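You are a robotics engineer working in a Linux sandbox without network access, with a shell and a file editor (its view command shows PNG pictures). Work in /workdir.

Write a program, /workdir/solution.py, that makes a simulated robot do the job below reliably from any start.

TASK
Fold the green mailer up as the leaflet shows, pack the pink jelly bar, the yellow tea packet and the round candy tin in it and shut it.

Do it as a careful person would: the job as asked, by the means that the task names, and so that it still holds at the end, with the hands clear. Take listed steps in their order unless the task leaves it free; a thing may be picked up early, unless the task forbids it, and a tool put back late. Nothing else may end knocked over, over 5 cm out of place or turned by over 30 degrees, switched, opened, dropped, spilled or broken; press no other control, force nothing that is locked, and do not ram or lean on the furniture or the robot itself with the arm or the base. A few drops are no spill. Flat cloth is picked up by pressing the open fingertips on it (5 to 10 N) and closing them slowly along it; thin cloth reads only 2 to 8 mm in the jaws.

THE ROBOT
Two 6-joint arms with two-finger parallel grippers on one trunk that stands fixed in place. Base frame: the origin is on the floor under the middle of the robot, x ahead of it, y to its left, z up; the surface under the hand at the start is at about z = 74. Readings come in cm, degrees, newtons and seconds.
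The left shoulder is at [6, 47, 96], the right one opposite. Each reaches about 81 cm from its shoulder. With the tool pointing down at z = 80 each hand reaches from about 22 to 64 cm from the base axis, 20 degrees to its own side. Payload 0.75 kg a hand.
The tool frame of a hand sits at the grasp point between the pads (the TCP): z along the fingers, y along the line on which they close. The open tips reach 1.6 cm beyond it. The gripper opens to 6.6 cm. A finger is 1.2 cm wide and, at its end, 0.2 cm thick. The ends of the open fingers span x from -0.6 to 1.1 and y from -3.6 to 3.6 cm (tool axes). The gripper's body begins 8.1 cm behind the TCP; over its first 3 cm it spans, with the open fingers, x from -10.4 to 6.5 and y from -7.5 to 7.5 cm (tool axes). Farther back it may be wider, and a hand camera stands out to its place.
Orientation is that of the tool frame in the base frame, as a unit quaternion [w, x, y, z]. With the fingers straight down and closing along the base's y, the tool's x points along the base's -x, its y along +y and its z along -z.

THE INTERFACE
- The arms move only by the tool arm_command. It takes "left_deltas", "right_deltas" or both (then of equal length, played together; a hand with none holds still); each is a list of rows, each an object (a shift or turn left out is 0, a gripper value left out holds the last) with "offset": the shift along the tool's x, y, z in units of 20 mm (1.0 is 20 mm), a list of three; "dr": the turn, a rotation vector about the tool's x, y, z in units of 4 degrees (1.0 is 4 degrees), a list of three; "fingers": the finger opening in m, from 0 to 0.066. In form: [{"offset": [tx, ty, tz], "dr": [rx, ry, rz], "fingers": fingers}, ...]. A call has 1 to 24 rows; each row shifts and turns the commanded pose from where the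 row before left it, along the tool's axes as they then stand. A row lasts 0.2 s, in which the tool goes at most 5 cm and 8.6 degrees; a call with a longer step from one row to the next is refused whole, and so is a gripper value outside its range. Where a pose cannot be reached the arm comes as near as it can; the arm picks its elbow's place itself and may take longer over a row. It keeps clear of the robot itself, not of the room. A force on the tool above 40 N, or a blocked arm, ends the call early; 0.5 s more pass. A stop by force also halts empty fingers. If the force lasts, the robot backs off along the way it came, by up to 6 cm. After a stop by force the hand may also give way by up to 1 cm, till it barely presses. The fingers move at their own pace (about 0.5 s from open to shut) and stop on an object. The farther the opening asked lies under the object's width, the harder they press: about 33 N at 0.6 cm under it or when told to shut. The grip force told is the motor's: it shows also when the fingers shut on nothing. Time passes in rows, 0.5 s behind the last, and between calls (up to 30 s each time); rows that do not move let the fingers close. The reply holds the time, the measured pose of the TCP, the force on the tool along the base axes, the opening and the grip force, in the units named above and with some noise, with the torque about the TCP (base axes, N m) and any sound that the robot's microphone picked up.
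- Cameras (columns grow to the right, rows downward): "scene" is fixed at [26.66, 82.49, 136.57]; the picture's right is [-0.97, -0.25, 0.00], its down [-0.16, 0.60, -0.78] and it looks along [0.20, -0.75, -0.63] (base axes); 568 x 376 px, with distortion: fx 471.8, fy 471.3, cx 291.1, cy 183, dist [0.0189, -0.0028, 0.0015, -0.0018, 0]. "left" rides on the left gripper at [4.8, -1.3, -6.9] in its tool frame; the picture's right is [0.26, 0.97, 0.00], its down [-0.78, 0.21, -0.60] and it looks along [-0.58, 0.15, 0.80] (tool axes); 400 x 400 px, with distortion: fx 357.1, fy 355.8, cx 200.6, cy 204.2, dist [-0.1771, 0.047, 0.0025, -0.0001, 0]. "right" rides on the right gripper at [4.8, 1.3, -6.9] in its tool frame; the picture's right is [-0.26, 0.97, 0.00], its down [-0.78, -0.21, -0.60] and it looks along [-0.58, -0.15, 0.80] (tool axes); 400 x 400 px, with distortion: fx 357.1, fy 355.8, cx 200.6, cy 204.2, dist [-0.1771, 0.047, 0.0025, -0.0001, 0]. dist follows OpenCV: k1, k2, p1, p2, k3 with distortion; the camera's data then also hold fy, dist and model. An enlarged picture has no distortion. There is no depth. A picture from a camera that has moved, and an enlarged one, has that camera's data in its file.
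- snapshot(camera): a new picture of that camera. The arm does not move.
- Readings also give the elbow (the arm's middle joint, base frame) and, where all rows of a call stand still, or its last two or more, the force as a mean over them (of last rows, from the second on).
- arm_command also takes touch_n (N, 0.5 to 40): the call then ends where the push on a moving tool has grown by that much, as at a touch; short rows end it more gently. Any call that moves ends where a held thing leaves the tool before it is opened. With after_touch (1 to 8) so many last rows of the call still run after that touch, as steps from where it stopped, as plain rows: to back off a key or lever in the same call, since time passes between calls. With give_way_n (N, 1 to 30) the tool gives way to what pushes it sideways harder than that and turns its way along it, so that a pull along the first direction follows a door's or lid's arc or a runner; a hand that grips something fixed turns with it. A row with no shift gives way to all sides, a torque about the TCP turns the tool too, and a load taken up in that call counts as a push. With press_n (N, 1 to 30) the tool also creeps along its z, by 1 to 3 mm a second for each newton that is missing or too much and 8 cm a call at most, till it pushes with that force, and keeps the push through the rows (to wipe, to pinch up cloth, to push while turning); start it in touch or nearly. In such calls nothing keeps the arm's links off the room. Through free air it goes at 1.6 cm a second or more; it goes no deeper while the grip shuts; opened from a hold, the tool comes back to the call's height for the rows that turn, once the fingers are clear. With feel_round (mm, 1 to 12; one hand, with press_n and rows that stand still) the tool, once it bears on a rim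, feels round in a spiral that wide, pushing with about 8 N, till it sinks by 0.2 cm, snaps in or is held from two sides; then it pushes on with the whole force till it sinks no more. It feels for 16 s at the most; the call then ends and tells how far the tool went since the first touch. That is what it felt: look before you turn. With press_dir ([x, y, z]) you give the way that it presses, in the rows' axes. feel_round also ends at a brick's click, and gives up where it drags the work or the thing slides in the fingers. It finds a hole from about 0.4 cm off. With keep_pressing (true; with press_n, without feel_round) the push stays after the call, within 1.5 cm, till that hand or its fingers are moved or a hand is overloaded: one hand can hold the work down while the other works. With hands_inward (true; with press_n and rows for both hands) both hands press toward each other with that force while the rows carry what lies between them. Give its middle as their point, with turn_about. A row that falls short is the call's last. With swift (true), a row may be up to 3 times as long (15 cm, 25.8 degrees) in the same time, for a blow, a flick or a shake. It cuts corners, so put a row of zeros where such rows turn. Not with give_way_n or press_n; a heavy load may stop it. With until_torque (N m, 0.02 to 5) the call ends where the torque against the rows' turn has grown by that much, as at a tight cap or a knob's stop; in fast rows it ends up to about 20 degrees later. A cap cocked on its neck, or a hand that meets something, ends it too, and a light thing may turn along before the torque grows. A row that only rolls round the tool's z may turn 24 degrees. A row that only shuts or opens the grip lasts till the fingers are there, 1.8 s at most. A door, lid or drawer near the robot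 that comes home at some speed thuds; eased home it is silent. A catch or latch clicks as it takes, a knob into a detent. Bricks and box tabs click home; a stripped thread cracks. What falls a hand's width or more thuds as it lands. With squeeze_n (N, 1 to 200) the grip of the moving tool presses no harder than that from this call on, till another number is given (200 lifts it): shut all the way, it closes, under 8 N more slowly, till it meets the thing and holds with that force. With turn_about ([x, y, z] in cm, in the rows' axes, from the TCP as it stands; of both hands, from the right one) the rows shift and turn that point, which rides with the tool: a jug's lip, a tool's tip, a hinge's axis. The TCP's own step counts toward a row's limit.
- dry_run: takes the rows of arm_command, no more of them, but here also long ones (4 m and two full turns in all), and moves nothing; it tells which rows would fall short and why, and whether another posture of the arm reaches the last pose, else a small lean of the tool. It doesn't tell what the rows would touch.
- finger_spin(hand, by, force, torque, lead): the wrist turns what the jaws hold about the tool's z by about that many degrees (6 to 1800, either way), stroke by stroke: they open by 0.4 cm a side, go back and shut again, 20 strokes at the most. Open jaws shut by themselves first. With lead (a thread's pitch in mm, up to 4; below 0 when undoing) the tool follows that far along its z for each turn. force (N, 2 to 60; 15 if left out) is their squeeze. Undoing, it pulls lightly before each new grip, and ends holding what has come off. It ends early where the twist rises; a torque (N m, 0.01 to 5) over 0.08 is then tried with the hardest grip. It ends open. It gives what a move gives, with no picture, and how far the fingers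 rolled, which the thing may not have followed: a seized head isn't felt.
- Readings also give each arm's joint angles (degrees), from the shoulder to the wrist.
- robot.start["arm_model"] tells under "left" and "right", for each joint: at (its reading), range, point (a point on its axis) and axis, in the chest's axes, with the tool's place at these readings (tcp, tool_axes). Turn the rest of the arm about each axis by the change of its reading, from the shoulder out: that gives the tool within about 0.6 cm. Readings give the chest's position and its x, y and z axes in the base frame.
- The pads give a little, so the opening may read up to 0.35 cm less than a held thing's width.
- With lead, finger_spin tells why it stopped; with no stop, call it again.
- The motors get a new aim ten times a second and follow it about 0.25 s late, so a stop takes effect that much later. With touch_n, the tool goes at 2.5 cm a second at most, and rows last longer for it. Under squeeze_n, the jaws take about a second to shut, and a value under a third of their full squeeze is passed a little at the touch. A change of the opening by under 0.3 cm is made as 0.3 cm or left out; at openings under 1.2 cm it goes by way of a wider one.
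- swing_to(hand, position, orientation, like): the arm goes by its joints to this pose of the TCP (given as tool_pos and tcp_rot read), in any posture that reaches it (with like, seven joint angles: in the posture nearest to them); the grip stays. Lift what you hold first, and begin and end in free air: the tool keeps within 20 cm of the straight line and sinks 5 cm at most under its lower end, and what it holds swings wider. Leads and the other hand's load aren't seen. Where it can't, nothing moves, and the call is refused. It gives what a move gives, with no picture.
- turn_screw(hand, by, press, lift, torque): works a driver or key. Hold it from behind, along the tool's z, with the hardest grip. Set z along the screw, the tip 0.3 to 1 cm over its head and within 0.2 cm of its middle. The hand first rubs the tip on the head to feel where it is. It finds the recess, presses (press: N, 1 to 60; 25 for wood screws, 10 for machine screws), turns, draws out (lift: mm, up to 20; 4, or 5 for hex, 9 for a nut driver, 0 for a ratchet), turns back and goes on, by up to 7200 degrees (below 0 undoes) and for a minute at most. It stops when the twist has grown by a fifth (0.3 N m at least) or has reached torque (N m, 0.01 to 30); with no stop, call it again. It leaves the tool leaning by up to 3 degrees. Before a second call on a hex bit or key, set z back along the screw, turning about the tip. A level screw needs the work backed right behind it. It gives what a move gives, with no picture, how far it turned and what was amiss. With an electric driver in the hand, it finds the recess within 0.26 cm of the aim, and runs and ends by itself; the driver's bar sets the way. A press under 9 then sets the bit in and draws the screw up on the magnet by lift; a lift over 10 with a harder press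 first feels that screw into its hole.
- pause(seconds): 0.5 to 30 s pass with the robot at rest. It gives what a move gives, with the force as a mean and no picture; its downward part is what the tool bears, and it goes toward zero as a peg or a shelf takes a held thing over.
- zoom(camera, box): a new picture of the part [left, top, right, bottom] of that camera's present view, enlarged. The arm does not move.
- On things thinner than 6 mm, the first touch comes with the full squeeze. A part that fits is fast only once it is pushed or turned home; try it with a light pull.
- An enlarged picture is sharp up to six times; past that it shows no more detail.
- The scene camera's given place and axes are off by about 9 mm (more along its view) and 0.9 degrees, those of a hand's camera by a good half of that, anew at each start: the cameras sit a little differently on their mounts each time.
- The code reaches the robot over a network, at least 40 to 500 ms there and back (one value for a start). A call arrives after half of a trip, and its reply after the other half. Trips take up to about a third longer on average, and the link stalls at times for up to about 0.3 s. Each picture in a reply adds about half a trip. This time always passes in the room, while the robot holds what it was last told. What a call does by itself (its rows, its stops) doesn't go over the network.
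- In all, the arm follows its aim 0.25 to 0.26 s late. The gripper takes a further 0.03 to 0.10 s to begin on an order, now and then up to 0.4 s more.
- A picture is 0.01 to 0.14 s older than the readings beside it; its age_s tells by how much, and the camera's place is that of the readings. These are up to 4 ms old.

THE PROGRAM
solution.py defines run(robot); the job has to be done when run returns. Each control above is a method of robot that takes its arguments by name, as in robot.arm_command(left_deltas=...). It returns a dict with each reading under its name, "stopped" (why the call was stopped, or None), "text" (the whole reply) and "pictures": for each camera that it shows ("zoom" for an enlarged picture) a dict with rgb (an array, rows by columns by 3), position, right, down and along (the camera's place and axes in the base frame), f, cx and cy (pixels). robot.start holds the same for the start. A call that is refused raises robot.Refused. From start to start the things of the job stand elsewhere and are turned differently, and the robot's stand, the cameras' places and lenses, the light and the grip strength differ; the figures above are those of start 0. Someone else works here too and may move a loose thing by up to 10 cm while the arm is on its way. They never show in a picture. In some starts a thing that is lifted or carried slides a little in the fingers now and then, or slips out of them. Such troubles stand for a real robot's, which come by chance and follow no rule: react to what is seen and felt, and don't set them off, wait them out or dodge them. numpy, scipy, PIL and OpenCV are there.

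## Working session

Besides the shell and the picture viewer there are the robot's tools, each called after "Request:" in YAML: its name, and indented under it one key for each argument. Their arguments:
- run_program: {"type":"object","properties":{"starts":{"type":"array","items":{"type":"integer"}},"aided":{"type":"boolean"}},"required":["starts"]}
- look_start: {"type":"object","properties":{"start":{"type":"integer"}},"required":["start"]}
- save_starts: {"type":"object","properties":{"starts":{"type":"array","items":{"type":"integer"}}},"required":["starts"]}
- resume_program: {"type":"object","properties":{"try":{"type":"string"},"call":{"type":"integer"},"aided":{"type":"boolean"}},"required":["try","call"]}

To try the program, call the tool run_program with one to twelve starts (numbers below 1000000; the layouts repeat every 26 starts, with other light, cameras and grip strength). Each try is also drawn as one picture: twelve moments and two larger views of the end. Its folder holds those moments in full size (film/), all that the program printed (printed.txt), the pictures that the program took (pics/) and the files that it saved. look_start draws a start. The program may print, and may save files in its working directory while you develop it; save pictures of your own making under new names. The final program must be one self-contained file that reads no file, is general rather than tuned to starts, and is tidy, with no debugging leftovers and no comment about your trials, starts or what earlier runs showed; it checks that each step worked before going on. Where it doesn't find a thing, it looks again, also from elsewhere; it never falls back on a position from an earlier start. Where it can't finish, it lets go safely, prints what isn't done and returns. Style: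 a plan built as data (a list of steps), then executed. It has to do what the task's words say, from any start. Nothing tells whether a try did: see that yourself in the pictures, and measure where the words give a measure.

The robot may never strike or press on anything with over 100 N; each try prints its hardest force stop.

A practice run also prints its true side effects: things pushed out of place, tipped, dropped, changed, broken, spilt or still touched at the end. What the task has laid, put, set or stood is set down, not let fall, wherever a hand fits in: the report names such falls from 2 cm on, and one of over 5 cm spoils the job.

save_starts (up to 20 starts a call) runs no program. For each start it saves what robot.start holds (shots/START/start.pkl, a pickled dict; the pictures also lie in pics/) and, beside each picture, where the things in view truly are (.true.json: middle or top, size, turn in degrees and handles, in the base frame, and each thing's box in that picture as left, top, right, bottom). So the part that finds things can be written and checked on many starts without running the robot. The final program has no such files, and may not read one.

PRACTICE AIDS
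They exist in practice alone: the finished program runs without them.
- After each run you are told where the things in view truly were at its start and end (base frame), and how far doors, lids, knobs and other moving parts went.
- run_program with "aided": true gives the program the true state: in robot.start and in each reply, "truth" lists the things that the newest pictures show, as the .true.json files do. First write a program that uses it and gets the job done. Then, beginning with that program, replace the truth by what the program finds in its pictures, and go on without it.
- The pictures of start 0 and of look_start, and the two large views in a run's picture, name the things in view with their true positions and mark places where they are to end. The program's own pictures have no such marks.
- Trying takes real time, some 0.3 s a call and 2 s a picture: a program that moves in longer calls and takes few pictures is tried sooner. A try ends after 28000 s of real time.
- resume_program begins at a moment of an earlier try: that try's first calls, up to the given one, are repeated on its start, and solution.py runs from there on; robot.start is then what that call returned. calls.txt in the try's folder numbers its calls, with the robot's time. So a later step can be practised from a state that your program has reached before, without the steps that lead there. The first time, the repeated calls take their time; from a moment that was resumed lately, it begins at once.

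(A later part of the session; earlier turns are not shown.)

```bash
cd /workdir && cat src/motion.py src/cell.py
```

```text
class Trouble(Exception):
    """A step did not work and cannot be repeated."""


class Stopped(Trouble):
    """A move was cut short."""


def off_body(hand, pose, opening, margin=0.0):
    x, _, z = apply(pose, hand_shape(hand, np.ceil(opening))[2]).T
    return not np.any((x < 17.8 + margin) & (z < 83.8 + margin))


class Arm:
    """Keeps track of one arm's commanded pose and aims past each joint's friction and sag."""

    def __init__(self, hand, start):
        self.hand = hand
        self.kin = Kinematics(hand, start)
        self.trim = np.zeros((2, 6))
        self.way = np.zeros(6)
        self.offset = np.zeros(6)
        self.read(start)
        self.aim = self.pose.copy()
        self.opening = 6.6
        self.goal = None
        self.unsure = True

    def read(self, reply):
        w, x, y, z = reply[self.hand + "_tcp_rot"]
        self.pose = frame(Rotation.from_quat([x, y, z, w]).as_matrix(), reply[self.hand + "_tool_pos"])
        self.q = self.kin.joints(reply[self.hand + "_joint angles"])
        solved = self.kin.solve(self.pose)
        if solved is not None and np.abs(solved - self.q).max() < np.radians(0.4):
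            self.q = (self.q + 2 * solved) / 3
        self.width = reply[self.hand + "_gripper_width"]
        self.grip = reply[self.hand + "_gripper_force"]
        self.force = np.array(reply[self.hand + "_force"])

    def lose(self):
        """After a stop the commanded pose is only roughly known."""
        self.aim, self.goal, self.unsure = self.kin.pose(self.q + self.lead(self.q, 0) / 2), None, True

    @property
    def true(self):
        return self.kin.pose(self.q + self.offset)

    def solve(self, pose):
        q = self.kin.solve(pose)
        return None if q is None else q - self.offset

    def allows(self, q, opening):
        """Whether the robot takes an aim for these true joint angles: in range and clear of its own body."""
        if q is None or np.any(np.abs(np.degrees(q - self.offset))[[1, 3, 4, 5]] > [69, 170, 120, 170]):
            return False
        return off_body(self.hand, self.kin.pose(q - self.offset), opening, 0.6)

    def lead(self, q, way):
        """How far the command must lie ahead of the joints for them to move this way (0: to rest)."""
        reach = np.hypot(*(self.kin.links(q)[1] - self.kin.shoulder)[:2])
        rising = np.radians([0.2, -0.15, 0.12, 0.2, 0.2, 0.2]) + self.trim[0]
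        falling = np.radians([-0.18, -0.1 - 0.044 * reach, -0.7, -0.18, -0.33, -0.22]) + self.trim[1]
        return (rising + falling) / 2 + way * (rising - falling) / 2

    def commands(self, last, path, rest):
        """Commanded poses that make the joints follow a path of joint angles."""
        aims = []
        for q in path:
            step = q - last
            moving = np.abs(step) > np.radians(0.03)
            self.way = np.where(moving, np.sign(step), self.way)
            last = np.where(moving, q, last)
            aims.append(self.kin.pose(q + self.lead(q, self.way)))
        if rest:
            aims += [aims[-1]] * 2 + [self.kin.pose(path[-1] + self.lead(path[-1], 0.4 * self.way))]
        return aims

    def learn(self, start, goal):
        """After a move through free air: take over part of what the joints have missed."""
        for j in np.flatnonzero(np.abs(self.q - start) > np.radians(0.15)):
            miss = np.clip(goal[j] - self.q[j], -0.006, 0.006)
            self.trim[0 if self.way[j] > 0 else 1, j] += 0.3 * miss
        self.trim = np.clip(self.trim, -0.01, 0.01)

    def row(self, aim, opening):
        shift = self.aim[:3, :3].T @ (aim[:3, 3] - self.aim[:3, 3])
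        turn = np.degrees(rotvec(self.aim[:3, :3].T @ aim[:3, :3]))
        self.aim = aim
        return {"offset": (shift / 2).tolist(), "dr": (turn / 4).tolist(), "fingers": float(np.clip(opening, 0, 6.6)) / 100}


class Arms:
    """Plays paths of tool poses, as the motors read them, on one or both arms."""

    def __init__(self, robot):
        self.robot = robot
        self.arm = {hand: Arm(hand, robot.start) for hand in HANDS}
        self.text = ""

    def __getitem__(self, hand):
        return self.arm[hand]

    def take(self, reply):
        for arm in self.arm.values():
            arm.read(reply)
        self.text += reply["text"]
        return reply

    def swing(self, hand, pose):
        """Go by the joints; this also sets the commanded pose to a known value."""
        x, y, z, w = Rotation.from_matrix(pose[:3, :3]).as_quat()
        arm = self.arm[hand]
        like = np.insert(np.degrees(arm.kin.solve(pose)) * arm.kin.sense, 2, 0.0)
        self.take(self.robot.swing_to(hand=hand, position=pose[:3, 3].tolist(), orientation=[w, x, y, z],
                                      like=like.tolist()))
        arm.aim, arm.goal, arm.unsure = pose.copy(), None, False

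    def settle(self, hand):
        """In free air: where the hand is not where it was sent, set its commanded pose anew."""
        arm = self.arm[hand]
        if arm.unsure or arm.goal is not None and np.any(np.array(gap(arm.kin.pose(arm.goal), arm.pose)) > (0.8, 2.5)):
            try:
                self.swing(hand, arm.kin.pose(arm.q + arm.lead(arm.q, 0)))
            except self.robot.Refused:
                arm.unsure = True
            arm.goal = arm.q

    def play(self, paths, openings=None, pushes=None, rest=True, free=False, **options):
        """Each path has one pose a row; openings (cm) are one value or one a row."""
        count = max(len(path) for path in paths.values())
        aims, grips, joints, before = {}, {}, {}, {}
        for hand, path in paths.items():
            arm = self.arm[hand]
            joints[hand] = [arm.solve(pose) for pose in list(path) + [path[-1]] * (count - len(path))]
            if any(q is None for q in joints[hand]):
                raise Trouble(f"the {hand} hand does not reach")
            for k, (point, force) in enumerate((pushes or {}).get(hand, [])):
                if np.any(force):
                    joints[hand][k] = joints[hand][k] + arm.kin.give(joints[hand][k] + arm.offset, point, force)
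            joints[hand][len(path):] = [joints[hand][len(path) - 1]] * (count - len(path))
            before[hand] = arm.q if arm.goal is None else arm.goal
            arm.goal = joints[hand][-1]
            aims[hand] = arm.commands(before[hand], joints[hand], rest)
            grip = list(np.atleast_1d((openings or {}).get(hand, arm.opening)))
            grips[hand] = grip + [grip[-1]] * (len(aims[hand]) - len(grip))
            if not all(off_body(hand, aim, width) for aim, width in zip(aims[hand], grips[hand])):
                arm.goal = None
                raise Trouble(f"the {hand} hand would meet the robot")
            arm.opening = grip[-1]
        rows = {hand: [] for hand in paths}
        for k in range(len(next(iter(aims.values())))):
            starts = {hand: self.arm[hand].aim for hand in paths}
            parts = int(max(max(d / 4.8, a / 8.3) for d, a in (gap(starts[h], aims[h][k]) for h in paths))) + 1
            for part in range(1, parts + 1):
                for hand in paths:
                    rows[hand].append(self.arm[hand].row(blend(starts[hand], aims[hand][k], part / parts), grips[hand][k]))
        total = len(next(iter(rows.values())))
        for chunk in np.array_split(np.arange(total), (total + 23) // 24):
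            deltas = {hand + "_deltas": [rows[hand][k] for k in chunk] for hand in paths}
            reply = self.take(self.robot.arm_command(**deltas, **options))
            if reply["stopped"] or "out of reach" in reply["text"]:
                slipped = "left the tool" in (reply["stopped"] or "")
                for hand in paths if slipped else HANDS:
                    self.arm[hand].lose()
                if slipped:
                    return reply
                raise Stopped(reply["stopped"] or "a hand fell short")
        if free:
            for hand in paths:
                self.arm[hand].learn(before[hand], joints[hand][-1])
        return reply


def line(A, B, step=3.0, turn=7.0):
    """Poses from A (left out) to B, at most step cm and turn degrees apart."""
    distance, angle = gap(A, B)
    count = int(max(distance / step, angle / turn)) + 1
    return [blend(A, B, (k + 1) / count) for k in range(count)]


def tool_axes(roll, lean=(0, 0)):
    """Fingers down with the hand's camera looking along the bearing roll (degrees); lean then moves
    the wrist over by so many degrees toward x and y."""
    return rot(np.radians([-lean[1], lean[0], 0])) @ rz(np.radians(roll)) @ np.diag([-1.0, 1.0, -1.0])


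# A key is one pose of a hand in the mailer's frame: the place of a fingertip (finger -1 or 1; 0 is midway between
# them), the hand's roll and lean, the opening, and the force with which the tip pushes.
POINT, ROLL, LEAN, OPENING, FINGER, PUSH = slice(0, 3), 3, slice(4, 6), 6, 7, slice(8, 11)
OPEN = 6.6


def key(point, roll=0, lean=(0, 0), opening=0, finger=0, push=(0, 0, 0)):
    return np.array([*point, roll, *lean, opening, finger, *push], float)


def moved(k, shift=(0, 0, 0), push=(0, 0, 0), opening=None):
    return key(k[POINT] + shift, k[ROLL], k[LEAN], k[OPENING] if opening is None else opening, k[FINGER], push)


def mirror(k, side):
    return k * [1, side, 1, side, 1, side, 1, side, 1, side, 1]


def key_pose(k):
    R = tool_axes(k[ROLL], k[LEAN])
    return frame(R, k[POINT] - R @ (TIP + [0, k[FINGER] * k[OPENING] / 2, 0]))


def carried(k, T):
    """The key after a rigid motion."""
    axes = T[:3, :3] @ tool_axes(k[ROLL], k[LEAN])
    lean = np.degrees(np.arccos(min(-axes[2, 2], 1))) * unit(1e-9 - axes[:2, 2])
    rest = tool_axes(k[ROLL], lean).T @ axes
    return key(apply(T, k[POINT]), k[ROLL] - np.degrees(np.arctan2(rest[1, 0], rest[0, 0])), lean,
               k[OPENING], k[FINGER], k[PUSH])


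def turned(k, point, turn):
    """The key turned about a point by a rotation vector (degrees)."""
    R = rot(np.radians(turn))
    return carried(k, frame(R, point - R @ point))


def set_on(k, level, force=0):
    """The key raised or lowered till the fingers bear on this level."""
    lowest = apply(key_pose(k), np.vstack(hand_hulls("left", k[OPENING])[:2]))[:, 2].min()
    return moved(k, (0, 0, level - lowest), (0, 0, -force))


def between(a, b, step, turn):
    count = int(max(np.linalg.norm(b[POINT] - a[POINT]) / step, gap(key_pose(a), key_pose(b))[1] / turn,
                    abs(b[ROLL] - a[ROLL]) / turn, abs(b[OPENING] - a[OPENING]) / 1.6,
                    np.abs(b[PUSH] - a[PUSH]).max() / 6)) + 1
    return [a + (b - a) * (k + 1) / count for k in range(count)]


def standing(places):
    """The mailer's frame for a place on the table (x, y, heading), or for each of several."""
    x, y, heading = np.moveaxis(np.asarray(places, float), -1, 0)
    c, s, o = np.cos(np.radians(heading)), np.sin(np.radians(heading)), 0 * x
    return np.stack([c, -s, o, x, s, c, o, y, o, o, o + 1, o + TABLE_Z, o, o, o, o + 1], axis=-1).reshape(*x.shape, 4, 4)


def side_of(hand):
    return 1 if hand == "left" else -1


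def other(hand):
    return HANDS[hand == "left"]


class Cell:
    """Both arms, what is known of the things on the table, and moves among them."""

    HOME = {"left": frame(tool_axes(0), (24, 52, 96)), "right": frame(tool_axes(0), (28, -30, 100))}

    def __init__(self, robot):
        self.robot = robot
        self.arms = Arms(robot)
        self.box = np.eye(4)
        self.folds = dict.fromkeys(NAMES[1:], 0.0)
        self.things = {}
        self.keys = {hand: key((0, 0, 30)) for hand in HANDS}
        self.load = {}
        self.idle = set(HANDS)
        self.staying = set()
        self.holder = None
        self.table_x = self.leaflet_x = self.board = None

    def arm_points(self, hand):
        arm = self.arms[hand]
        elbow, wrist, pose = arm.kin.links(arm.q + arm.offset)
        forearm = np.linspace(wrist, elbow, 12)[:, None] + 4 * np.vstack([np.eye(3), -np.eye(3)])
        return np.vstack([apply(pose, hand_shape(hand, round(arm.opening))[2]), forearm.reshape(-1, 3)])

    def card_points(self):
        frames = panel_frames(self.folds, self.box)
        return np.vstack([apply(frames[name], points) for name, points in CARD_POINTS.items()])

    def obstacles(self, hand):
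        return np.vstack([self.card_points(), self.arm_points(other(hand)), *self.things.values()])

    def clearance(self, hand, pose, opening, cloud):
        planes, corners, _ = hand_shape(hand, round(2 * max(opening, self.arms[hand].width * (hand in self.load))) / 2)
        if hand in self.load:
            planes, corners = planes + [self.load[hand][0]], np.vstack([corners, self.load[hand][1]])
        local = apply(inverse(pose), cloud)
        local = local[(np.abs(local - [-2.5, 0, -9]) < [13, 11, 14]).all(axis=1)]
        x, _, z = apply(pose, corners).T
        gaps = [3.0, z.min() - TABLE_Z, (self.leaflet_x + 0.3 * (z - TABLE_Z) - x).min()]
        if len(local):
            gaps += [(local @ part[:, :3].T + part[:, 3]).max(axis=1).min() for part in planes]
        return min(gaps)

    def route(self, hand, goal, opening):
        """Joint paths through free air from where the hand is to a pose: away, across, and in."""
        arm, cloud = self.arms[hand], self.obstacles(hand)
        ends = [arm.q + arm.offset, arm.kin.solve(goal)]
        if not arm.allows(ends[1], opening):
            raise Trouble(f"the {hand} hand does not reach")
        openings = [arm.opening, opening]

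        def stretch(a, b):
            fine = [arm.kin.pose(a + (b - a) * t) for t in np.linspace(0, 1, 5)]
            count = int(4 * max(max(d / 3.8, t / 7.6) for d, t in map(gap, fine, fine[1:]))) + 1
            return list(np.linspace(a, b, count + 1)[1:])

        def free(a, b, widths, margins):
            count = 2 * len(stretch(a, b))
            for t in np.random.default_rng(0).permutation(count) + 1:
                q = a + (b - a) * t / count
                margin = margins[0] + (margins[1] - margins[0]) * t / count
                if any(not arm.allows(q, w) or self.clearance(hand, arm.kin.pose(q), w, cloud) < margin for w in widths):
                    return False
            return True

        gates = []
        for q, width in zip(ends, openings):
            pose = arm.kin.pose(q)
            near = min(self.clearance(hand, pose, width, cloud) - 0.3, 1.2)
            inward = unit((arm.kin.shoulder - pose[:3, 3]) * [1, 1, 0])
            shifts = [UP * up - pose[:3, 2] * back + inward * pull
                      for up, back, pull in product((0, 2.5, 6, 11, 17), (0, 3, 8), (0, 6))]
            tries = [(np.linalg.norm(s), arm.kin.solve(frame(pose[:3, :3], pose[:3, 3] + s))) for s in shifts]
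            gates.append([(cost, gate) for cost, gate in tries
                          if arm.allows(gate, width) and free(q, gate, [width], (min(near, 0.3), 1.2))])
        pairs = sorted(product(*gates), key=lambda pair: pair[0][0] + pair[1][0])
        for middle in ([], [arm.kin.solve(self.HOME[hand])]):
            for (_, first), (_, last) in pairs:
                stops = [first, *middle, last]
                if all(free(a, b, set(openings), (1.2, 1.2)) for a, b in zip(stops, stops[1:])):
                    away = stretch(ends[0], first) if first is not ends[0] else []
                    across = sum((stretch(a, b) for a, b in zip(stops, stops[1:])), [])
                    path = away + across + stretch(last, ends[1])
                    return [arm.kin.pose(q) for q in path], [openings[0]] * len(away) + [opening]
        raise Trouble(f"the {hand} hand finds no free way")

    def reach(self, hand, pose, opening):
        self.arms.settle(hand)
        path, openings = self.route(hand, pose, opening)
        self.arms.play({hand: path}, {hand: openings}, free=True)

    def travel(self, hand, k):
        self.idle.discard(hand)
        self.reach(hand, self.box @ key_pose(k), k[OPENING])
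        self.keys[hand] = k

    def park(self, hand):
        self.reach(hand, self.HOME[hand], OPEN)
        self.idle.add(hand)

    def make_way(self, hand, poses, *clouds):
        """Park the other hand if it is idle and near any of these poses or points."""
        if other(hand) in self.idle:
            own = np.vstack([*clouds, *(apply(pose, hand_shape(hand, OPEN)[2][::4]) for pose in poses)])
            if KDTree(self.arm_points(other(hand))).query(own, distance_upper_bound=5)[0].min() < 5:
                self.park(other(hand))

    def follow(self, hand, keys, step=1.5, turn=7.5, grip=None, rest=False, **options):
        """Move from the hand's last key through these, pushing as they say."""
        rows = []
        for k in keys:
            rows += between(self.keys[hand], k, step, turn)
            self.keys[hand] = k
        self.arms.play({hand: [self.box @ key_pose(k) for k in rows]},
                       {hand: [k[OPENING] for k in rows] if grip is None else grip},
                       {hand: [(apply(self.box, k[POINT]), self.box[:3, :3] @ k[PUSH]) for k in rows]}, rest, **options)

    def regrip(self, hand):
        """Note where a gripping hand truly is on the mailer."""
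        k = self.keys[hand]
        self.keys[hand] = carried(k, inverse(self.box) @ self.arms[hand].true @ inverse(key_pose(k)))
        return self.keys[hand]

    def play(self, moves):
        for hand, keys, options in moves:
            self.make_way(hand, [self.box @ key_pose(k) for k in keys])
            if options is None:
                self.travel(hand, keys[0])
            else:
                self.follow(hand, keys, **options)

    def body_margin(self, places, points):
        """For each place of the mailer (x, y, heading): how far these points of its frame keep from the robot's body."""
        columns, index = np.unique(places * [1, 0, 1], axis=0, return_inverse=True)
        x = standing(columns)[:, 0] @ np.insert(points, 3, 1, axis=1).T
        return np.maximum(x - 18.4, points[:, 2] - 10.4).min(axis=1)[index.ravel()]

    def margins(self, places, points):
        """Likewise: how far they keep from the leaflet, and from the board with its things."""
        points = np.insert(points[points[:, 2] < points[:, 2].min() + 14], 3, 1, axis=1).T
        boxes, height = standing(places), points[2]
        u, v = (np.abs(row @ boxes @ points) for row in inverse(self.board)[:2])
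        outside = np.maximum(u - BOARD[0] / 2, v - BOARD[1] / 2)
        return np.array([self.leaflet_x + 0.3 * height - boxes[:, 0] @ points,
                         np.minimum(np.maximum(outside, height - 1), np.maximum(outside + 1.5, height - 2.8))]).min(axis=2)

    def card_room(self, places):
        frames = panel_frames(self.folds)
        corners = np.vstack([apply(frames[name], np.insert(PANELS[name][3], 2, 0, axis=1)) for name in NAMES])
        return np.vstack([self.body_margin(places, corners) + 0.9, self.margins(places, corners) + [[1], [-0.5]],
                          places[:, 0] - self.table_x - 3])

    def joint_rooms(self, hand, paths):
        """For each path of tool poses: the room that it has in the arm's reach and in its joints' ranges."""
        arm = self.arms[hand]
        q, spare = arm.kin.solve_all(paths)
        q = np.degrees(q - arm.offset)
        rolls = q[..., [3, 5]]
        flips = (np.abs(np.diff(rolls, axis=1, prepend=rolls[:, :1])) > 150).any(axis=2)
        turn = np.where(flips, -12, 170 - np.abs(rolls).max(axis=2))
        return np.array([(spare - 1) / 1.5, (68.5 - q[..., 1]) / 2, np.minimum(q[..., 4] - 10, 120 - q[..., 4]) / 3,
                         np.where(turn > 0, turn * np.sin(np.radians(q[..., 4])) / 2, turn / 3)]).min(axis=2)

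    def hand_rooms(self, hand, moves, places):
        """For each place of the mailer: the room that this hand's moves have in its joints' ranges and among things.
        A fingertip may push only on the table, and not straight away from the shoulder, where it would dig in."""
        arm, runs = self.arms[hand], []
        for mover, stops, options in moves:
            for k in stops if mover == hand else ():
                runs += [[k]] if options is None or not runs else [runs.pop() + between(last, k, 6, 15)]
                last = k
        if not runs:
            return np.full((1, len(places)), 9.0)
        boxes, keys = standing(places), sum(runs, [])
        joints = np.min([self.joint_rooms(hand, boxes[:, None] @ list(map(key_pose, run))) for run in runs], axis=0)
        poses, shapes = np.array(list(map(key_pose, keys))), [hand_shape(hand, round(k[OPENING])) for k in keys]
        q, _ = arm.kin.solve_all(boxes[joints.min(axis=0).argmax()] @ poses)
        aims = [pose @ inverse(arm.kin.pose(true)) @ arm.kin.pose(true - arm.offset) for pose, true in zip(poses, q)]
        rooms = [joints, self.body_margin(places, np.vstack([apply(aim, shape[2]) for aim, shape in zip(aims, shapes)])),
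                 self.margins(places, np.vstack([apply(pose, shape[1]) for pose, shape in zip(poses, shapes)]))]
        for k in keys:
            if k[PUSH].any():
                tip, push = boxes[:, :2] @ [*k[POINT], 1], boxes[:, :2, :2] @ k[PUSH][:2]
                outward = tip - arm.kin.shoulder[:2]
                digging = np.sum(push * outward, axis=1) / np.linalg.norm(outward, axis=1) / np.linalg.norm(k[PUSH])
                rooms += [tip[:, 0] - self.table_x + 1, 12 * (0.7 - digging)]
        return np.vstack(rooms)

    def way_room(self, places, grips):
        """The room on the way to each of these places for the card and for hands with these keys."""
        ways = np.linspace(self.place(), places, 7, axis=1)
        rooms = [self.card_room(ways[:, 1:-1].reshape(-1, 3))[2:].min(axis=0).reshape(len(places), -1).min(axis=1) + 1.5]
        for hand, k in (grips or {}).items():
            joints = self.joint_rooms(hand, standing(ways) @ key_pose(k))
            rooms += list(joints + np.minimum(0.7 + 2 * joints, 0.7))
        return np.min(rooms, axis=0)

    def room(self, moves, places=None):
        """The least room (cm) that these moves have where the mailer stands, or that they and the card would have
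        at each of these places."""
        where = self.place()[None] if places is None else places
        rooms = np.vstack([self.hand_rooms(hand, moves, where) for hand in HANDS])
        return rooms.min() if places is None else np.vstack([rooms, self.card_room(places)]).min(axis=0)

    def place(self):
        return np.array([*self.box[:2, 3], np.degrees(np.arctan2(self.box[1, 0], self.box[0, 0]))])

    def way_to(self, place):
        """Places on the way there, clear of the robot's body and of the leaflet."""
        places = np.linspace(self.place(), place, int(np.linalg.norm((place - self.place()) / [1.3, 1.3, 4.5])) + 2)
        body, leaflet = np.minimum(self.card_room(places[1:-1])[:2], 0)
        places[1:-1, 0] += np.clip(leaflet - body, -3, 3)
        return places

    def drag(self, place, hands, lift=0.3):
        """Draw the mailer to a place with these hands, which keep their places on it and their pushes."""
        boxes, paths, pushes = [standing(step) for step in self.way_to(place)], {}, {}
        for hand in hands:
            k = self.keys[hand]
            paths[hand] = [box @ key_pose(moved(k, lift * UP)) for box in boxes] + [boxes[-1] @ key_pose(moved(k, -lift / 3 * UP))]
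            tips = np.array([apply(box, k[POINT]) for box in boxes])
            pull = 0.5 * np.linalg.norm(k[PUSH]) * unit(tips[-1] - tips[0] + 1e-6)
            pushes[hand] = [(tip, k[PUSH] + pull) for tip in (*tips, tips[-1])]
        self.make_way(hands[0], paths[hands[0]], apply(boxes[-1] @ inverse(self.box), self.card_points()[::9]))
        self.arms.play(paths, None, pushes)
        self.box = self.arms[hands[0]].true @ inverse(key_pose(self.keys[hands[0]])) if self.holder else boxes[-1]
        self.box = standing(self.place())

    def spot(self, moves, grips=None, headings=range(-50, 61, 10), enough=1.5):
        """The mailer's present place if these moves have enough room there, else a better one near it that hands with
        these keys can draw it to; and the room."""
        here = self.place()
        allowed = min(headings) - 4 < here[2] < max(headings) + 4
        if allowed and self.room(moves) >= enough:
            return here, self.room(moves)
        places = np.array(list(product(np.arange(26, 53, 2.0), np.arange(-6, 31, 3.0), headings)))
        rough = np.minimum(self.room([(hand, keys[-1:], None) for hand, keys, _ in moves], places), self.way_room(places, grips))
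        places = places[rough > min(rough.max(), 2) - 3]
        for _ in range(2):
            places = np.vstack([here, places]) if allowed else places
            effort = np.linalg.norm((places - here) / [1, 1, 4], axis=1)
            rooms = np.minimum(self.room(moves, places), np.where(effort > 0, self.way_room(places, grips), 9))
            order = np.argsort(0.04 * effort + 0.4 * (effort > 0) - np.minimum(rooms, 2.2))
            best = places[order[0]], rooms[order[0]]
            places = (places[order[:4], None] + list(product((-1, 0, 1), (-1.5, 0, 1.5), (-4, 0, 4)))).reshape(-1, 3)
        return best
```

```bash
cd /workdir && cat t_kin.py && nproc && cat src/arm.py
```

```text
"""Kinematic dry run of the whole plan: python t_kin.py [layouts...]"""
import sys,pickle,time,os
from devlib import *
import devlib as D
from t_b import things
KNOWN=pickle.load(open('known.pkl','rb')) if os.path.exists('known.pkl') else {}
class Stub:
    class Refused(Exception): pass
    def __init__(s,lay): s.start=pickle.load(open(f'shots/{lay}/start.pkl','rb'))
    def pause(s,seconds): return None
class KArms(Arms):
    def take(s,r): pass
    def settle(s,hand): pass
    def play(s,paths,openings=None,pushes=None,rest=True,free=False,**o):
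        n=max(map(len,paths.values())); s.c.sim+=0.2*n+0.9+0.6*rest; s.text+='click'
        for k in range(n):
            for h,path in paths.items():
                a=s.arm[h]; q=a.solve(path[min(k,len(path)-1)])
                if q is None: raise Trouble(f'{h} does not reach')
                d=np.degrees(q); g=list(np.atleast_1d((openings or {}).get(h,a.opening))); w=g[min(k,len(g)-1)]
                if not off_body(h,a.kin.pose(q),w): raise Trouble(f'{h} keep-out')
                if d[1]>70 or abs(d[3])>175 or abs(d[5])>175 or d[4]>126: raise Stopped(f'{h} limit {d.round()}')
                if np.abs(d-np.degrees(a.q))[[3,5]].max()>(200 if free else 50) or (d[4]<5 and not free): raise Stopped(f'{h} singular {d.round()}')
                a.q=q; a.pose=a.kin.pose(q); a.opening=w; a.width=max(w,s.c.held if h=='right' else 0)
            if k%2==0 or k==n-1:
                l=s.arm['left']; dist=s.c.hand_gap()
                if dist<s.c.near[0]: s.c.near=(dist,s.c.number)
class Kin(Packer):
    def __init__(s,lay,rng):
        super().__init__(Stub(lay)); s.arms=KArms(s.robot); s.arms.c=s; s.lay=lay; s.sim=100; s.near=(9,0); s.notes=[]; s.held=0; s.rng=rng; s.number=0
    def hand_gap(s):
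        best=9
        for h in HANDS:
            a=s.arms[h]; loc=apply(inverse(a.true),s.arm_points(other(h))); loc=loc[(np.abs(loc-[-2.5,0,-9])<[13,11,14]).all(axis=1)]
            if len(loc): best=min(best,*[(loc@p[:,:3].T+p[:,3]).max(axis=1).min() for p in hand_shape(h,round(a.opening))[0]])
        return best
    def explore(s):
        s.T=t=things(s.lay); m=t['green mailer']; b=t.get('preserves board') or t['pink jelly bar']
        s.box=standing((*m['centre'][:2],m['yaw']+90)); x=s.card_points()[:,0]
        s.board=standing((*b['centre'][:2],b['yaw'])); s.table_x,s.leaflet_x=KNOWN.get(s.lay,(x.min(),max(59,x.max())))
        for h in HANDS: s.arms[h].offset=np.radians(s.rng.normal(0,1,6)*[.7,.2,.3,2.5,.7,2.5])
        s.things['board']=apply(s.board,slab(BOARD))
        for h in HANDS: s.reach(h,s.tour(h,11)[-1],OPEN)
    def shot(s,h): s.sim+=.3
    def estimate(s,views,expected): s.folds|=expected; return 0
    def seen_inside(s,name,level): s.turn_to('right',s.box[:3,3],FROM_ABOVE); return True
    def check_grip(s): pass
    def check_held(s,name): pass
    def note(s,view,name,near,span):
        t=s.T.get(ITEMNAME[name])
        if t is None: t={'centre':s.board[:3,3]+[0,0,1.8],'yaw':0}
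        s.items[name]=frame(rz(np.radians(t['yaw'])),(*t['centre'][:2],t['centre'][2]-0.9)); s.things[name]=apply(s.items[name],slab(ITEMS[name])); return True
    def drag(s,place,*a):
        super().drag(place,*a); s.notes.append(f'{s.number}d' if s.holder else f's{len(a[0])}')
        if not s.holder: s.box=standing(s.place()+s.rng.normal(0,1,3)*[.3,.3,2])
    def spot(s,moves,*a):
        p,r=super().spot(moves,*a); s.last_room=r
        return p,r
    why=Lab.why
    def play(s,moves):
        r=s.room(moves) if moves else 9
        if r<-0.1 and (s.low is None or r<s.low[1]): s.low=(s.number,round(r,1),s.why(s.place(),moves,0))
        super().play(moves)
    def take(s,h,k,*a):
        super().take(h,k,*a); s.notes.append('t'); s.box=standing(s.place()+s.rng.normal(0,1,3)*[.2,.2,.7])
def dry(lay,last=99,seed=0):
    c=Kin(lay,np.random.default_rng(seed)); out=[]; t0=time.process_time()
    for c.number,(words,step,args,goal) in enumerate(PLAN[:last+1]):
        c.low=None
        for c.attempt in range(3):
            try:
                getattr(c,step.__name__)(*args); goal and c.check(goal); break
            except Trouble as e:
                out.append(f'!{c.number}:{str(e)[:44]}@{[f.name for f in traceback.extract_tb(e.__traceback__)][1:4][-2:]}'.replace("'",'').replace('the ',''))
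                c.let_all_go()
        else: out.append('FAILED'); break
        if c.low: out.append(f'{c.number}:{c.low[1]}({c.low[2]})')
    print(lay,f'sim{c.sim:.0f} cpu{time.process_time()-t0:.0f} gap{c.near[0]:.1f}@{c.near[1]}',''.join(n for n in c.notes if n[0]=='s'),f"d{sum(n[-1]=='d' for n in c.notes)} t{c.notes.count('t')}",' '.join(dict.fromkeys(out)),flush=True)
    return c
if __name__=='__main__':
    last=int(os.environ.get('LAST',99))
    for lay in map(int,sys.argv[1:] or range(26)): dry(lay%26,last,lay)
2
from contextlib import suppress
from copy import copy
from functools import lru_cache
from itertools import combinations, product

import cv2
import numpy as np
from scipy.ndimage import map_coordinates
from scipy.optimize import least_squares, minimize
from scipy.spatial import ConvexHull, KDTree
from scipy.spatial.transform import Rotation

HANDS = ("left", "right")
TABLE_Z = 74.0
UP = np.array([0.0, 0.0, 1.0])


def unit(v):
    v = np.asarray(v, float)
    return v / np.linalg.norm(v)


def rot(vector):
    return cv2.Rodrigues(np.asarray(vector, float))[0]


def rotvec(matrix):
    return Rotation.from_matrix(matrix).as_rotvec()


def rx(a):
    c, s = np.cos(a), np.sin(a)
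    return np.array([[1, 0, 0], [0, c, -s], [0, s, c]])


def ry(a):
    c, s = np.cos(a), np.sin(a)
    return np.array([[c, 0, s], [0, 1, 0], [-s, 0, c]])


def rz(a):
    c, s = np.cos(a), np.sin(a)
    return np.array([[c, -s, 0], [s, c, 0], [0, 0, 1]])


def frame(R=np.eye(3), p=(0, 0, 0)):
    T = np.eye(4)
    T[:3, :3], T[:3, 3] = R, p
    return T


def inverse(T):
    return frame(T[:3, :3].T, -T[:3, :3].T @ T[:3, 3])


def apply(T, points):
    return np.asarray(points, float) @ T[:3, :3].T + T[:3, 3]


def blend(A, B, t):
    turn = rotvec(A[:3, :3].T @ B[:3, :3])
    return frame(A[:3, :3] @ rot(turn * t), A[:3, 3] + (B[:3, 3] - A[:3, 3]) * t)


def gap(A, B):
    """Distance (cm) and angle (degrees) between two poses."""
    cosine = (np.trace(A[:3, :3].T @ B[:3, :3]) - 1) / 2
    return np.linalg.norm(A[:3, 3] - B[:3, 3]), np.degrees(np.arccos(np.clip(cosine, -1, 1)))


class Kinematics:
    """One arm's joints (radians), in the sense of the right arm; the left arm is its mirror image."""

    FLANGE = ry(np.pi / 2)
    STIFFNESS = np.array([150, 265, 227, 30, 37, 10.4])

    def __init__(self, hand, start):
        model = start["arm_model"][hand]
        points = np.array(model["point"])
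        self.sense = np.array([-1, 1, 1, -1, 1, -1] if hand == "left" else [1] * 6)
        self.shoulder = points[1] + np.round(start["chest position"], 1)
        upper = points[3] - points[1]
        self.upper = np.linalg.norm(upper)
        self.kink = np.arctan2(np.hypot(*upper[:2]), upper[2]) - np.radians(model["at"][1])
        self.fore = np.linalg.norm(points[5] - points[3])
        self.wrist = np.linalg.norm(np.array(model["tcp"]) - points[5])
        self.limits = np.radians(np.delete(model["range"], 2, axis=0))

    def joints(self, reading):
        return np.radians(np.delete(reading, 2)) * self.sense

    def links(self, q):
        """The elbow, the wrist's centre and the tool's pose."""
        base = rz(q[0])
        elbow = self.shoulder + base @ ry(q[1] + self.kink) @ UP * self.upper
        fore = base @ ry(q[1] + q[2] - np.pi / 2)
        wrist = elbow + fore[:, 0] * self.fore
        hand = fore @ rx(q[3]) @ ry(q[4]) @ rx(q[5])
        return elbow, wrist, frame(hand @ self.FLANGE, wrist + hand[:, 0] * self.wrist)

    def pose(self, q):
        return self.links(q)[2]

    def give(self, q, point, force):
        """How far the soft joints' aims must lie ahead for the tool to push with this force at this point."""
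        local = apply(inverse(self.pose(q)), point)
        levers = np.array([apply(self.pose(q + 1e-4 * step), local) - point for step in np.eye(6)]) / 1e-4
        return levers @ force / 100 / self.STIFFNESS

    def solve_all(self, poses):
        """For tool poses (elbow up, wrist bent down): the joints, and how far (cm) each is within reach."""
        w = poses[..., :3, 3] - poses[..., :3, 2] * self.wrist - self.shoulder
        spare = self.upper + self.fore - np.linalg.norm(w, axis=-1)
        reach = np.clip(self.upper + self.fore - spare, 15, self.upper + self.fore - 1e-6)
        inner = np.arccos((self.upper ** 2 + reach ** 2 - self.fore ** 2) / (2 * self.upper * reach))
        q0 = np.arctan2(w[..., 1], w[..., 0])
        q1 = np.arctan2(np.hypot(w[..., 0], w[..., 1]), w[..., 2]) - inner - self.kink
        q2 = np.arccos((reach ** 2 - self.upper ** 2 - self.fore ** 2) / (2 * self.upper * self.fore)) + self.kink
        c0, s0, c, s = np.cos(q0), np.sin(q0), np.sin(q1 + q2), -np.cos(q1 + q2)
        fore = np.stack([c0 * c, s0 * c, -s, -s0, c0, 0 * c, c0 * s, s0 * s, c], axis=-1).reshape(*q0.shape, 3, 3)
        M = fore @ poses[..., :3, :3] @ self.FLANGE.T
        return np.stack([q0, q1, q2, np.arctan2(M[..., 1, 0], -M[..., 2, 0]), np.arccos(np.clip(M[..., 0, 0], -1, 1)),
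                         np.arctan2(M[..., 0, 1], M[..., 0, 2])], axis=-1), spare

    def solve(self, pose):
        """The joints for one pose, or None out of reach."""
        q, spare = self.solve_all(pose)
        return q if spare > 0.05 else None
```

```bash
cd /workdir && sed -n 1,257p src/dev.py | head -150
```

```text
import glob, pickle, sys, time, traceback
LOG = []
LOCAL = False


class Spy:
    """Development only: records every call."""
    def __init__(self, robot):
        self.r = robot
        self.start = robot.start
        self.Refused = robot.Refused
        self.last = self.newest = robot.start
        self.n = 0
        self.shots = {}

    def __getattr__(self, name):
        def call(**kw):
            r = getattr(self.r, name)(**kw)
            self.n += 1; self.newest = r
            if name != 'dry_run': self.last = {**self.last, **r}
            if LOCAL: return r
            if name == 'snapshot':
                self.shots[kw['camera']] = {**self.last, 'pictures': r['pictures']}
            with open('text.txt', 'a') as f: print('---', self.n, name, {k: (len(v) if k.endswith('deltas') else v) for k, v in kw.items()}, r.get('stopped'), '\n' + r['text'], file=f)
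            return r
        return call


def truth_box(truth):
    th = {t['name']: t for t in truth}
    m = th['green mailer']
    a = np.radians(m['yaw'] + 90)
    return frame(rz(a), [m['centre'][0], m['centre'][1], TABLE_Z])


def angles(truth):
    found = {t['name'][13:]: t['now'] for t in truth if 'now' in t}
    th = {t['name'][13:]: t for t in truth if 'pivot' in t}
    m = [t for t in truth if t['name'] == 'green mailer']
    if m and m[0]['tilt'] < 2:
        B = inverse(truth_box(truth))
        for wall, e, kids in (('back wall', 1, ('lid', 'left back ear', 'right back ear')), ('front wall', -1, ('left front ear', 'right front ear'))):
            P = [apply(B, th[k]['pivot']) for k in kids if k in th]
            if wall not in found and P:
                found[wall] = float(np.mean([np.degrees(np.arctan2(p[2] - 0.15, e * p[0] - 5.15)) for p in P]))
    return found


def say(*a):
    with open('log.txt', 'a') as f:
        print(*a, file=f)


def detail(*a):
    if LOCAL: return say(*a)
    with open('detail.txt', 'a') as f:
        print(*a, file=f)


def fine_box(truth):
    P = []; Q = []
    ref = {'back wall': (5.15, 0), 'front wall': (-5.15, 0)}
    for n, s in (('left', 1), ('right', -1)):
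        ref.update({n + ' outer wall': (0, s * 8.33)})
    for t in truth:
        if t['name'][13:] in ref: P.append(ref[t['name'][13:]]); Q.append(t['pivot'][:2])
    if len(P) < 3:
        return truth_box(truth)
    P = np.array(P); Q = np.array(Q); p = P - P.mean(0); q = Q - Q.mean(0)
    a = np.arctan2((p[:, 0] * q[:, 1] - p[:, 1] * q[:, 0]).sum(), (p * q).sum())
    return frame(rz(a), [*(Q.mean(0) - rz(a)[:2, :2] @ P.mean(0)), 74])


def brief(truth):
    m = [t for t in truth if t['name'] == 'green mailer']
    s = ' '.join(''.join(w[0] for w in k.split()) + f'={v:.0f}' for k, v in sorted(angles(truth).items()) if abs(v) >= 1)
    return (f"{m[0]['centre']} {m[0]['yaw']} t{m[0]['tilt']} " if m else '') + s


def zoom_at(robot, cam, p, size):
    d = np.array(p) - cam['position']; z = d @ cam['along']
    u = cam['cx'] + cam['f'] * d @ cam['right'] / z; v = cam['cy'] + cam['f'] * d @ cam['down'] / z
    w = size / 2 * cam['f'] / z
    return robot.zoom(camera='scene', box=[int(max(u - w, 0)), int(max(v - w * .66, 0)), int(min(u + w, 568)), int(min(v + w * .66, 376))])


TRUTHNAME = {'front wall': 'front', 'back wall': 'back', 'lid': 'lid', 'flap': 'flap', 'tuck flap': 'flap'}
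for s_ in ('left', 'right'):
    TRUTHNAME.update({s_ + ' front ear': s_ + ' front ear', s_ + ' back ear': s_ + ' back ear', s_ + ' lid wing': s_ + ' wing', s_ + ' outer wall': s_ + ' outer', s_ + ' wall top': s_ + ' top', s_ + ' inner wall': s_ + ' inner'})


ITEMNAME = {'jelly bar': 'pink jelly bar', 'tea packet': 'yellow tea packet', 'candy tin': 'round candy tin'}


class Lab(Packer):
    """Development only: logs, records looks, may use the true state, and saves its state for resuming."""
    MODE = 'truth'
    SKIP = ('robot', 'arms')

    def __init__(self, robot, resume=None):
        np.set_printoptions(precision=2, suppress=True, linewidth=200)
        super().__init__(Spy(robot))
        self.number, self.shift, self.t0 = 0, np.eye(4), time.process_time()
        self.aided = 'truth' in robot.start
        if resume:
            saved = [pickle.load(open(f, 'rb')) for f in glob.glob(f'/workdir/runs/{resume}*/state*.pkl')]
            state, arms, self.robot.n = min(saved, key=lambda e: abs(e[0]['clock'] - robot.start['time']) + 10 * np.linalg.norm(e[1]['left']['pose'][:3, 3] - robot.start['left_tool_pos']))
            self.__dict__.update({k: v for k, v in state.items() if k not in ('t0', 'aided')})
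            for h in HANDS: self.arms[h].__dict__.update({k: v for k, v in arms[h].items()})
            self.arms.take({**robot.start, 'text': ''}) if 'left_tool_pos' in robot.start else None
        else:
            self.cam = {k: v for k, v in robot.start['pictures']['scene'].items() if k != 'rgb'}
        if not LOCAL: pickle.dump(robot.start, open('start.pkl', 'wb'))

    def save(self):
        if LOCAL: return
        if 'left_tool_pos' not in self.robot.newest: self.arms.take(self.robot.pause(seconds=0.5))
        self.clock = self.robot.last['time']
        state = {k: v for k, v in self.__dict__.items() if k not in self.SKIP}
        pickle.dump((state, {h: {k: v for k, v in self.arms[h].__dict__.items() if k != 'kin'} for h in HANDS}, self.robot.n), open(f'state{self.number}.pkl', 'wb'))

    def truth(self):
        """The true state of all that the hands' newest pictures and an enlarged scene picture show."""
        found = {t['name']: t for r in self.robot.shots.values() if r['time'] == self.robot.last['time'] for t in r.get('truth', [])}
        if not LOCAL: found.update({t['name']: t for t in zoom_at(self.robot, self.cam, self.card_points().mean(axis=0), 46).get('truth', [])})
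        else: found = {t['name']: t for t in self.robot.last['truth']}
        return list(found.values())

    def explore(self):
        if not LOCAL:
            super().explore()
            if self.aided:
                self.robot.snapshot(camera='scene'); self.shift = self.box @ inverse(fine_box(self.robot.last['truth']))
                say('miss', self.box[:2, 3] - fine_box(self.robot.last['truth'])[:2, 3], np.degrees(rotvec(self.shift[:3, :3])[2]).round(1))
            say('found', self.place(), self.table_x, self.leaflet_x, self.board[:2, 3], *(np.degrees(self.arms[h].offset).round(1) for h in HANDS))
            return
        t = self.robot.last['truth']; self.box = fine_box(t); b = [x for x in t if 'board' in x['name']][0]
        for h in HANDS: self.arms.settle(h)
        x = self.card_points()[:, 0]
        self.board, self.table_x, self.leaflet_x = standing((*b['centre'][:2], b['yaw'])), min(x.min(), 20), max(59, x.max())
        self.things['board'] = apply(self.board, slab(BOARD))

    def shot(self, hand):
        if LOCAL: return None
        view = super().shot(hand); view.raw = self.robot.shots[hand]
        return view

    def estimate(self, views, expected):
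```

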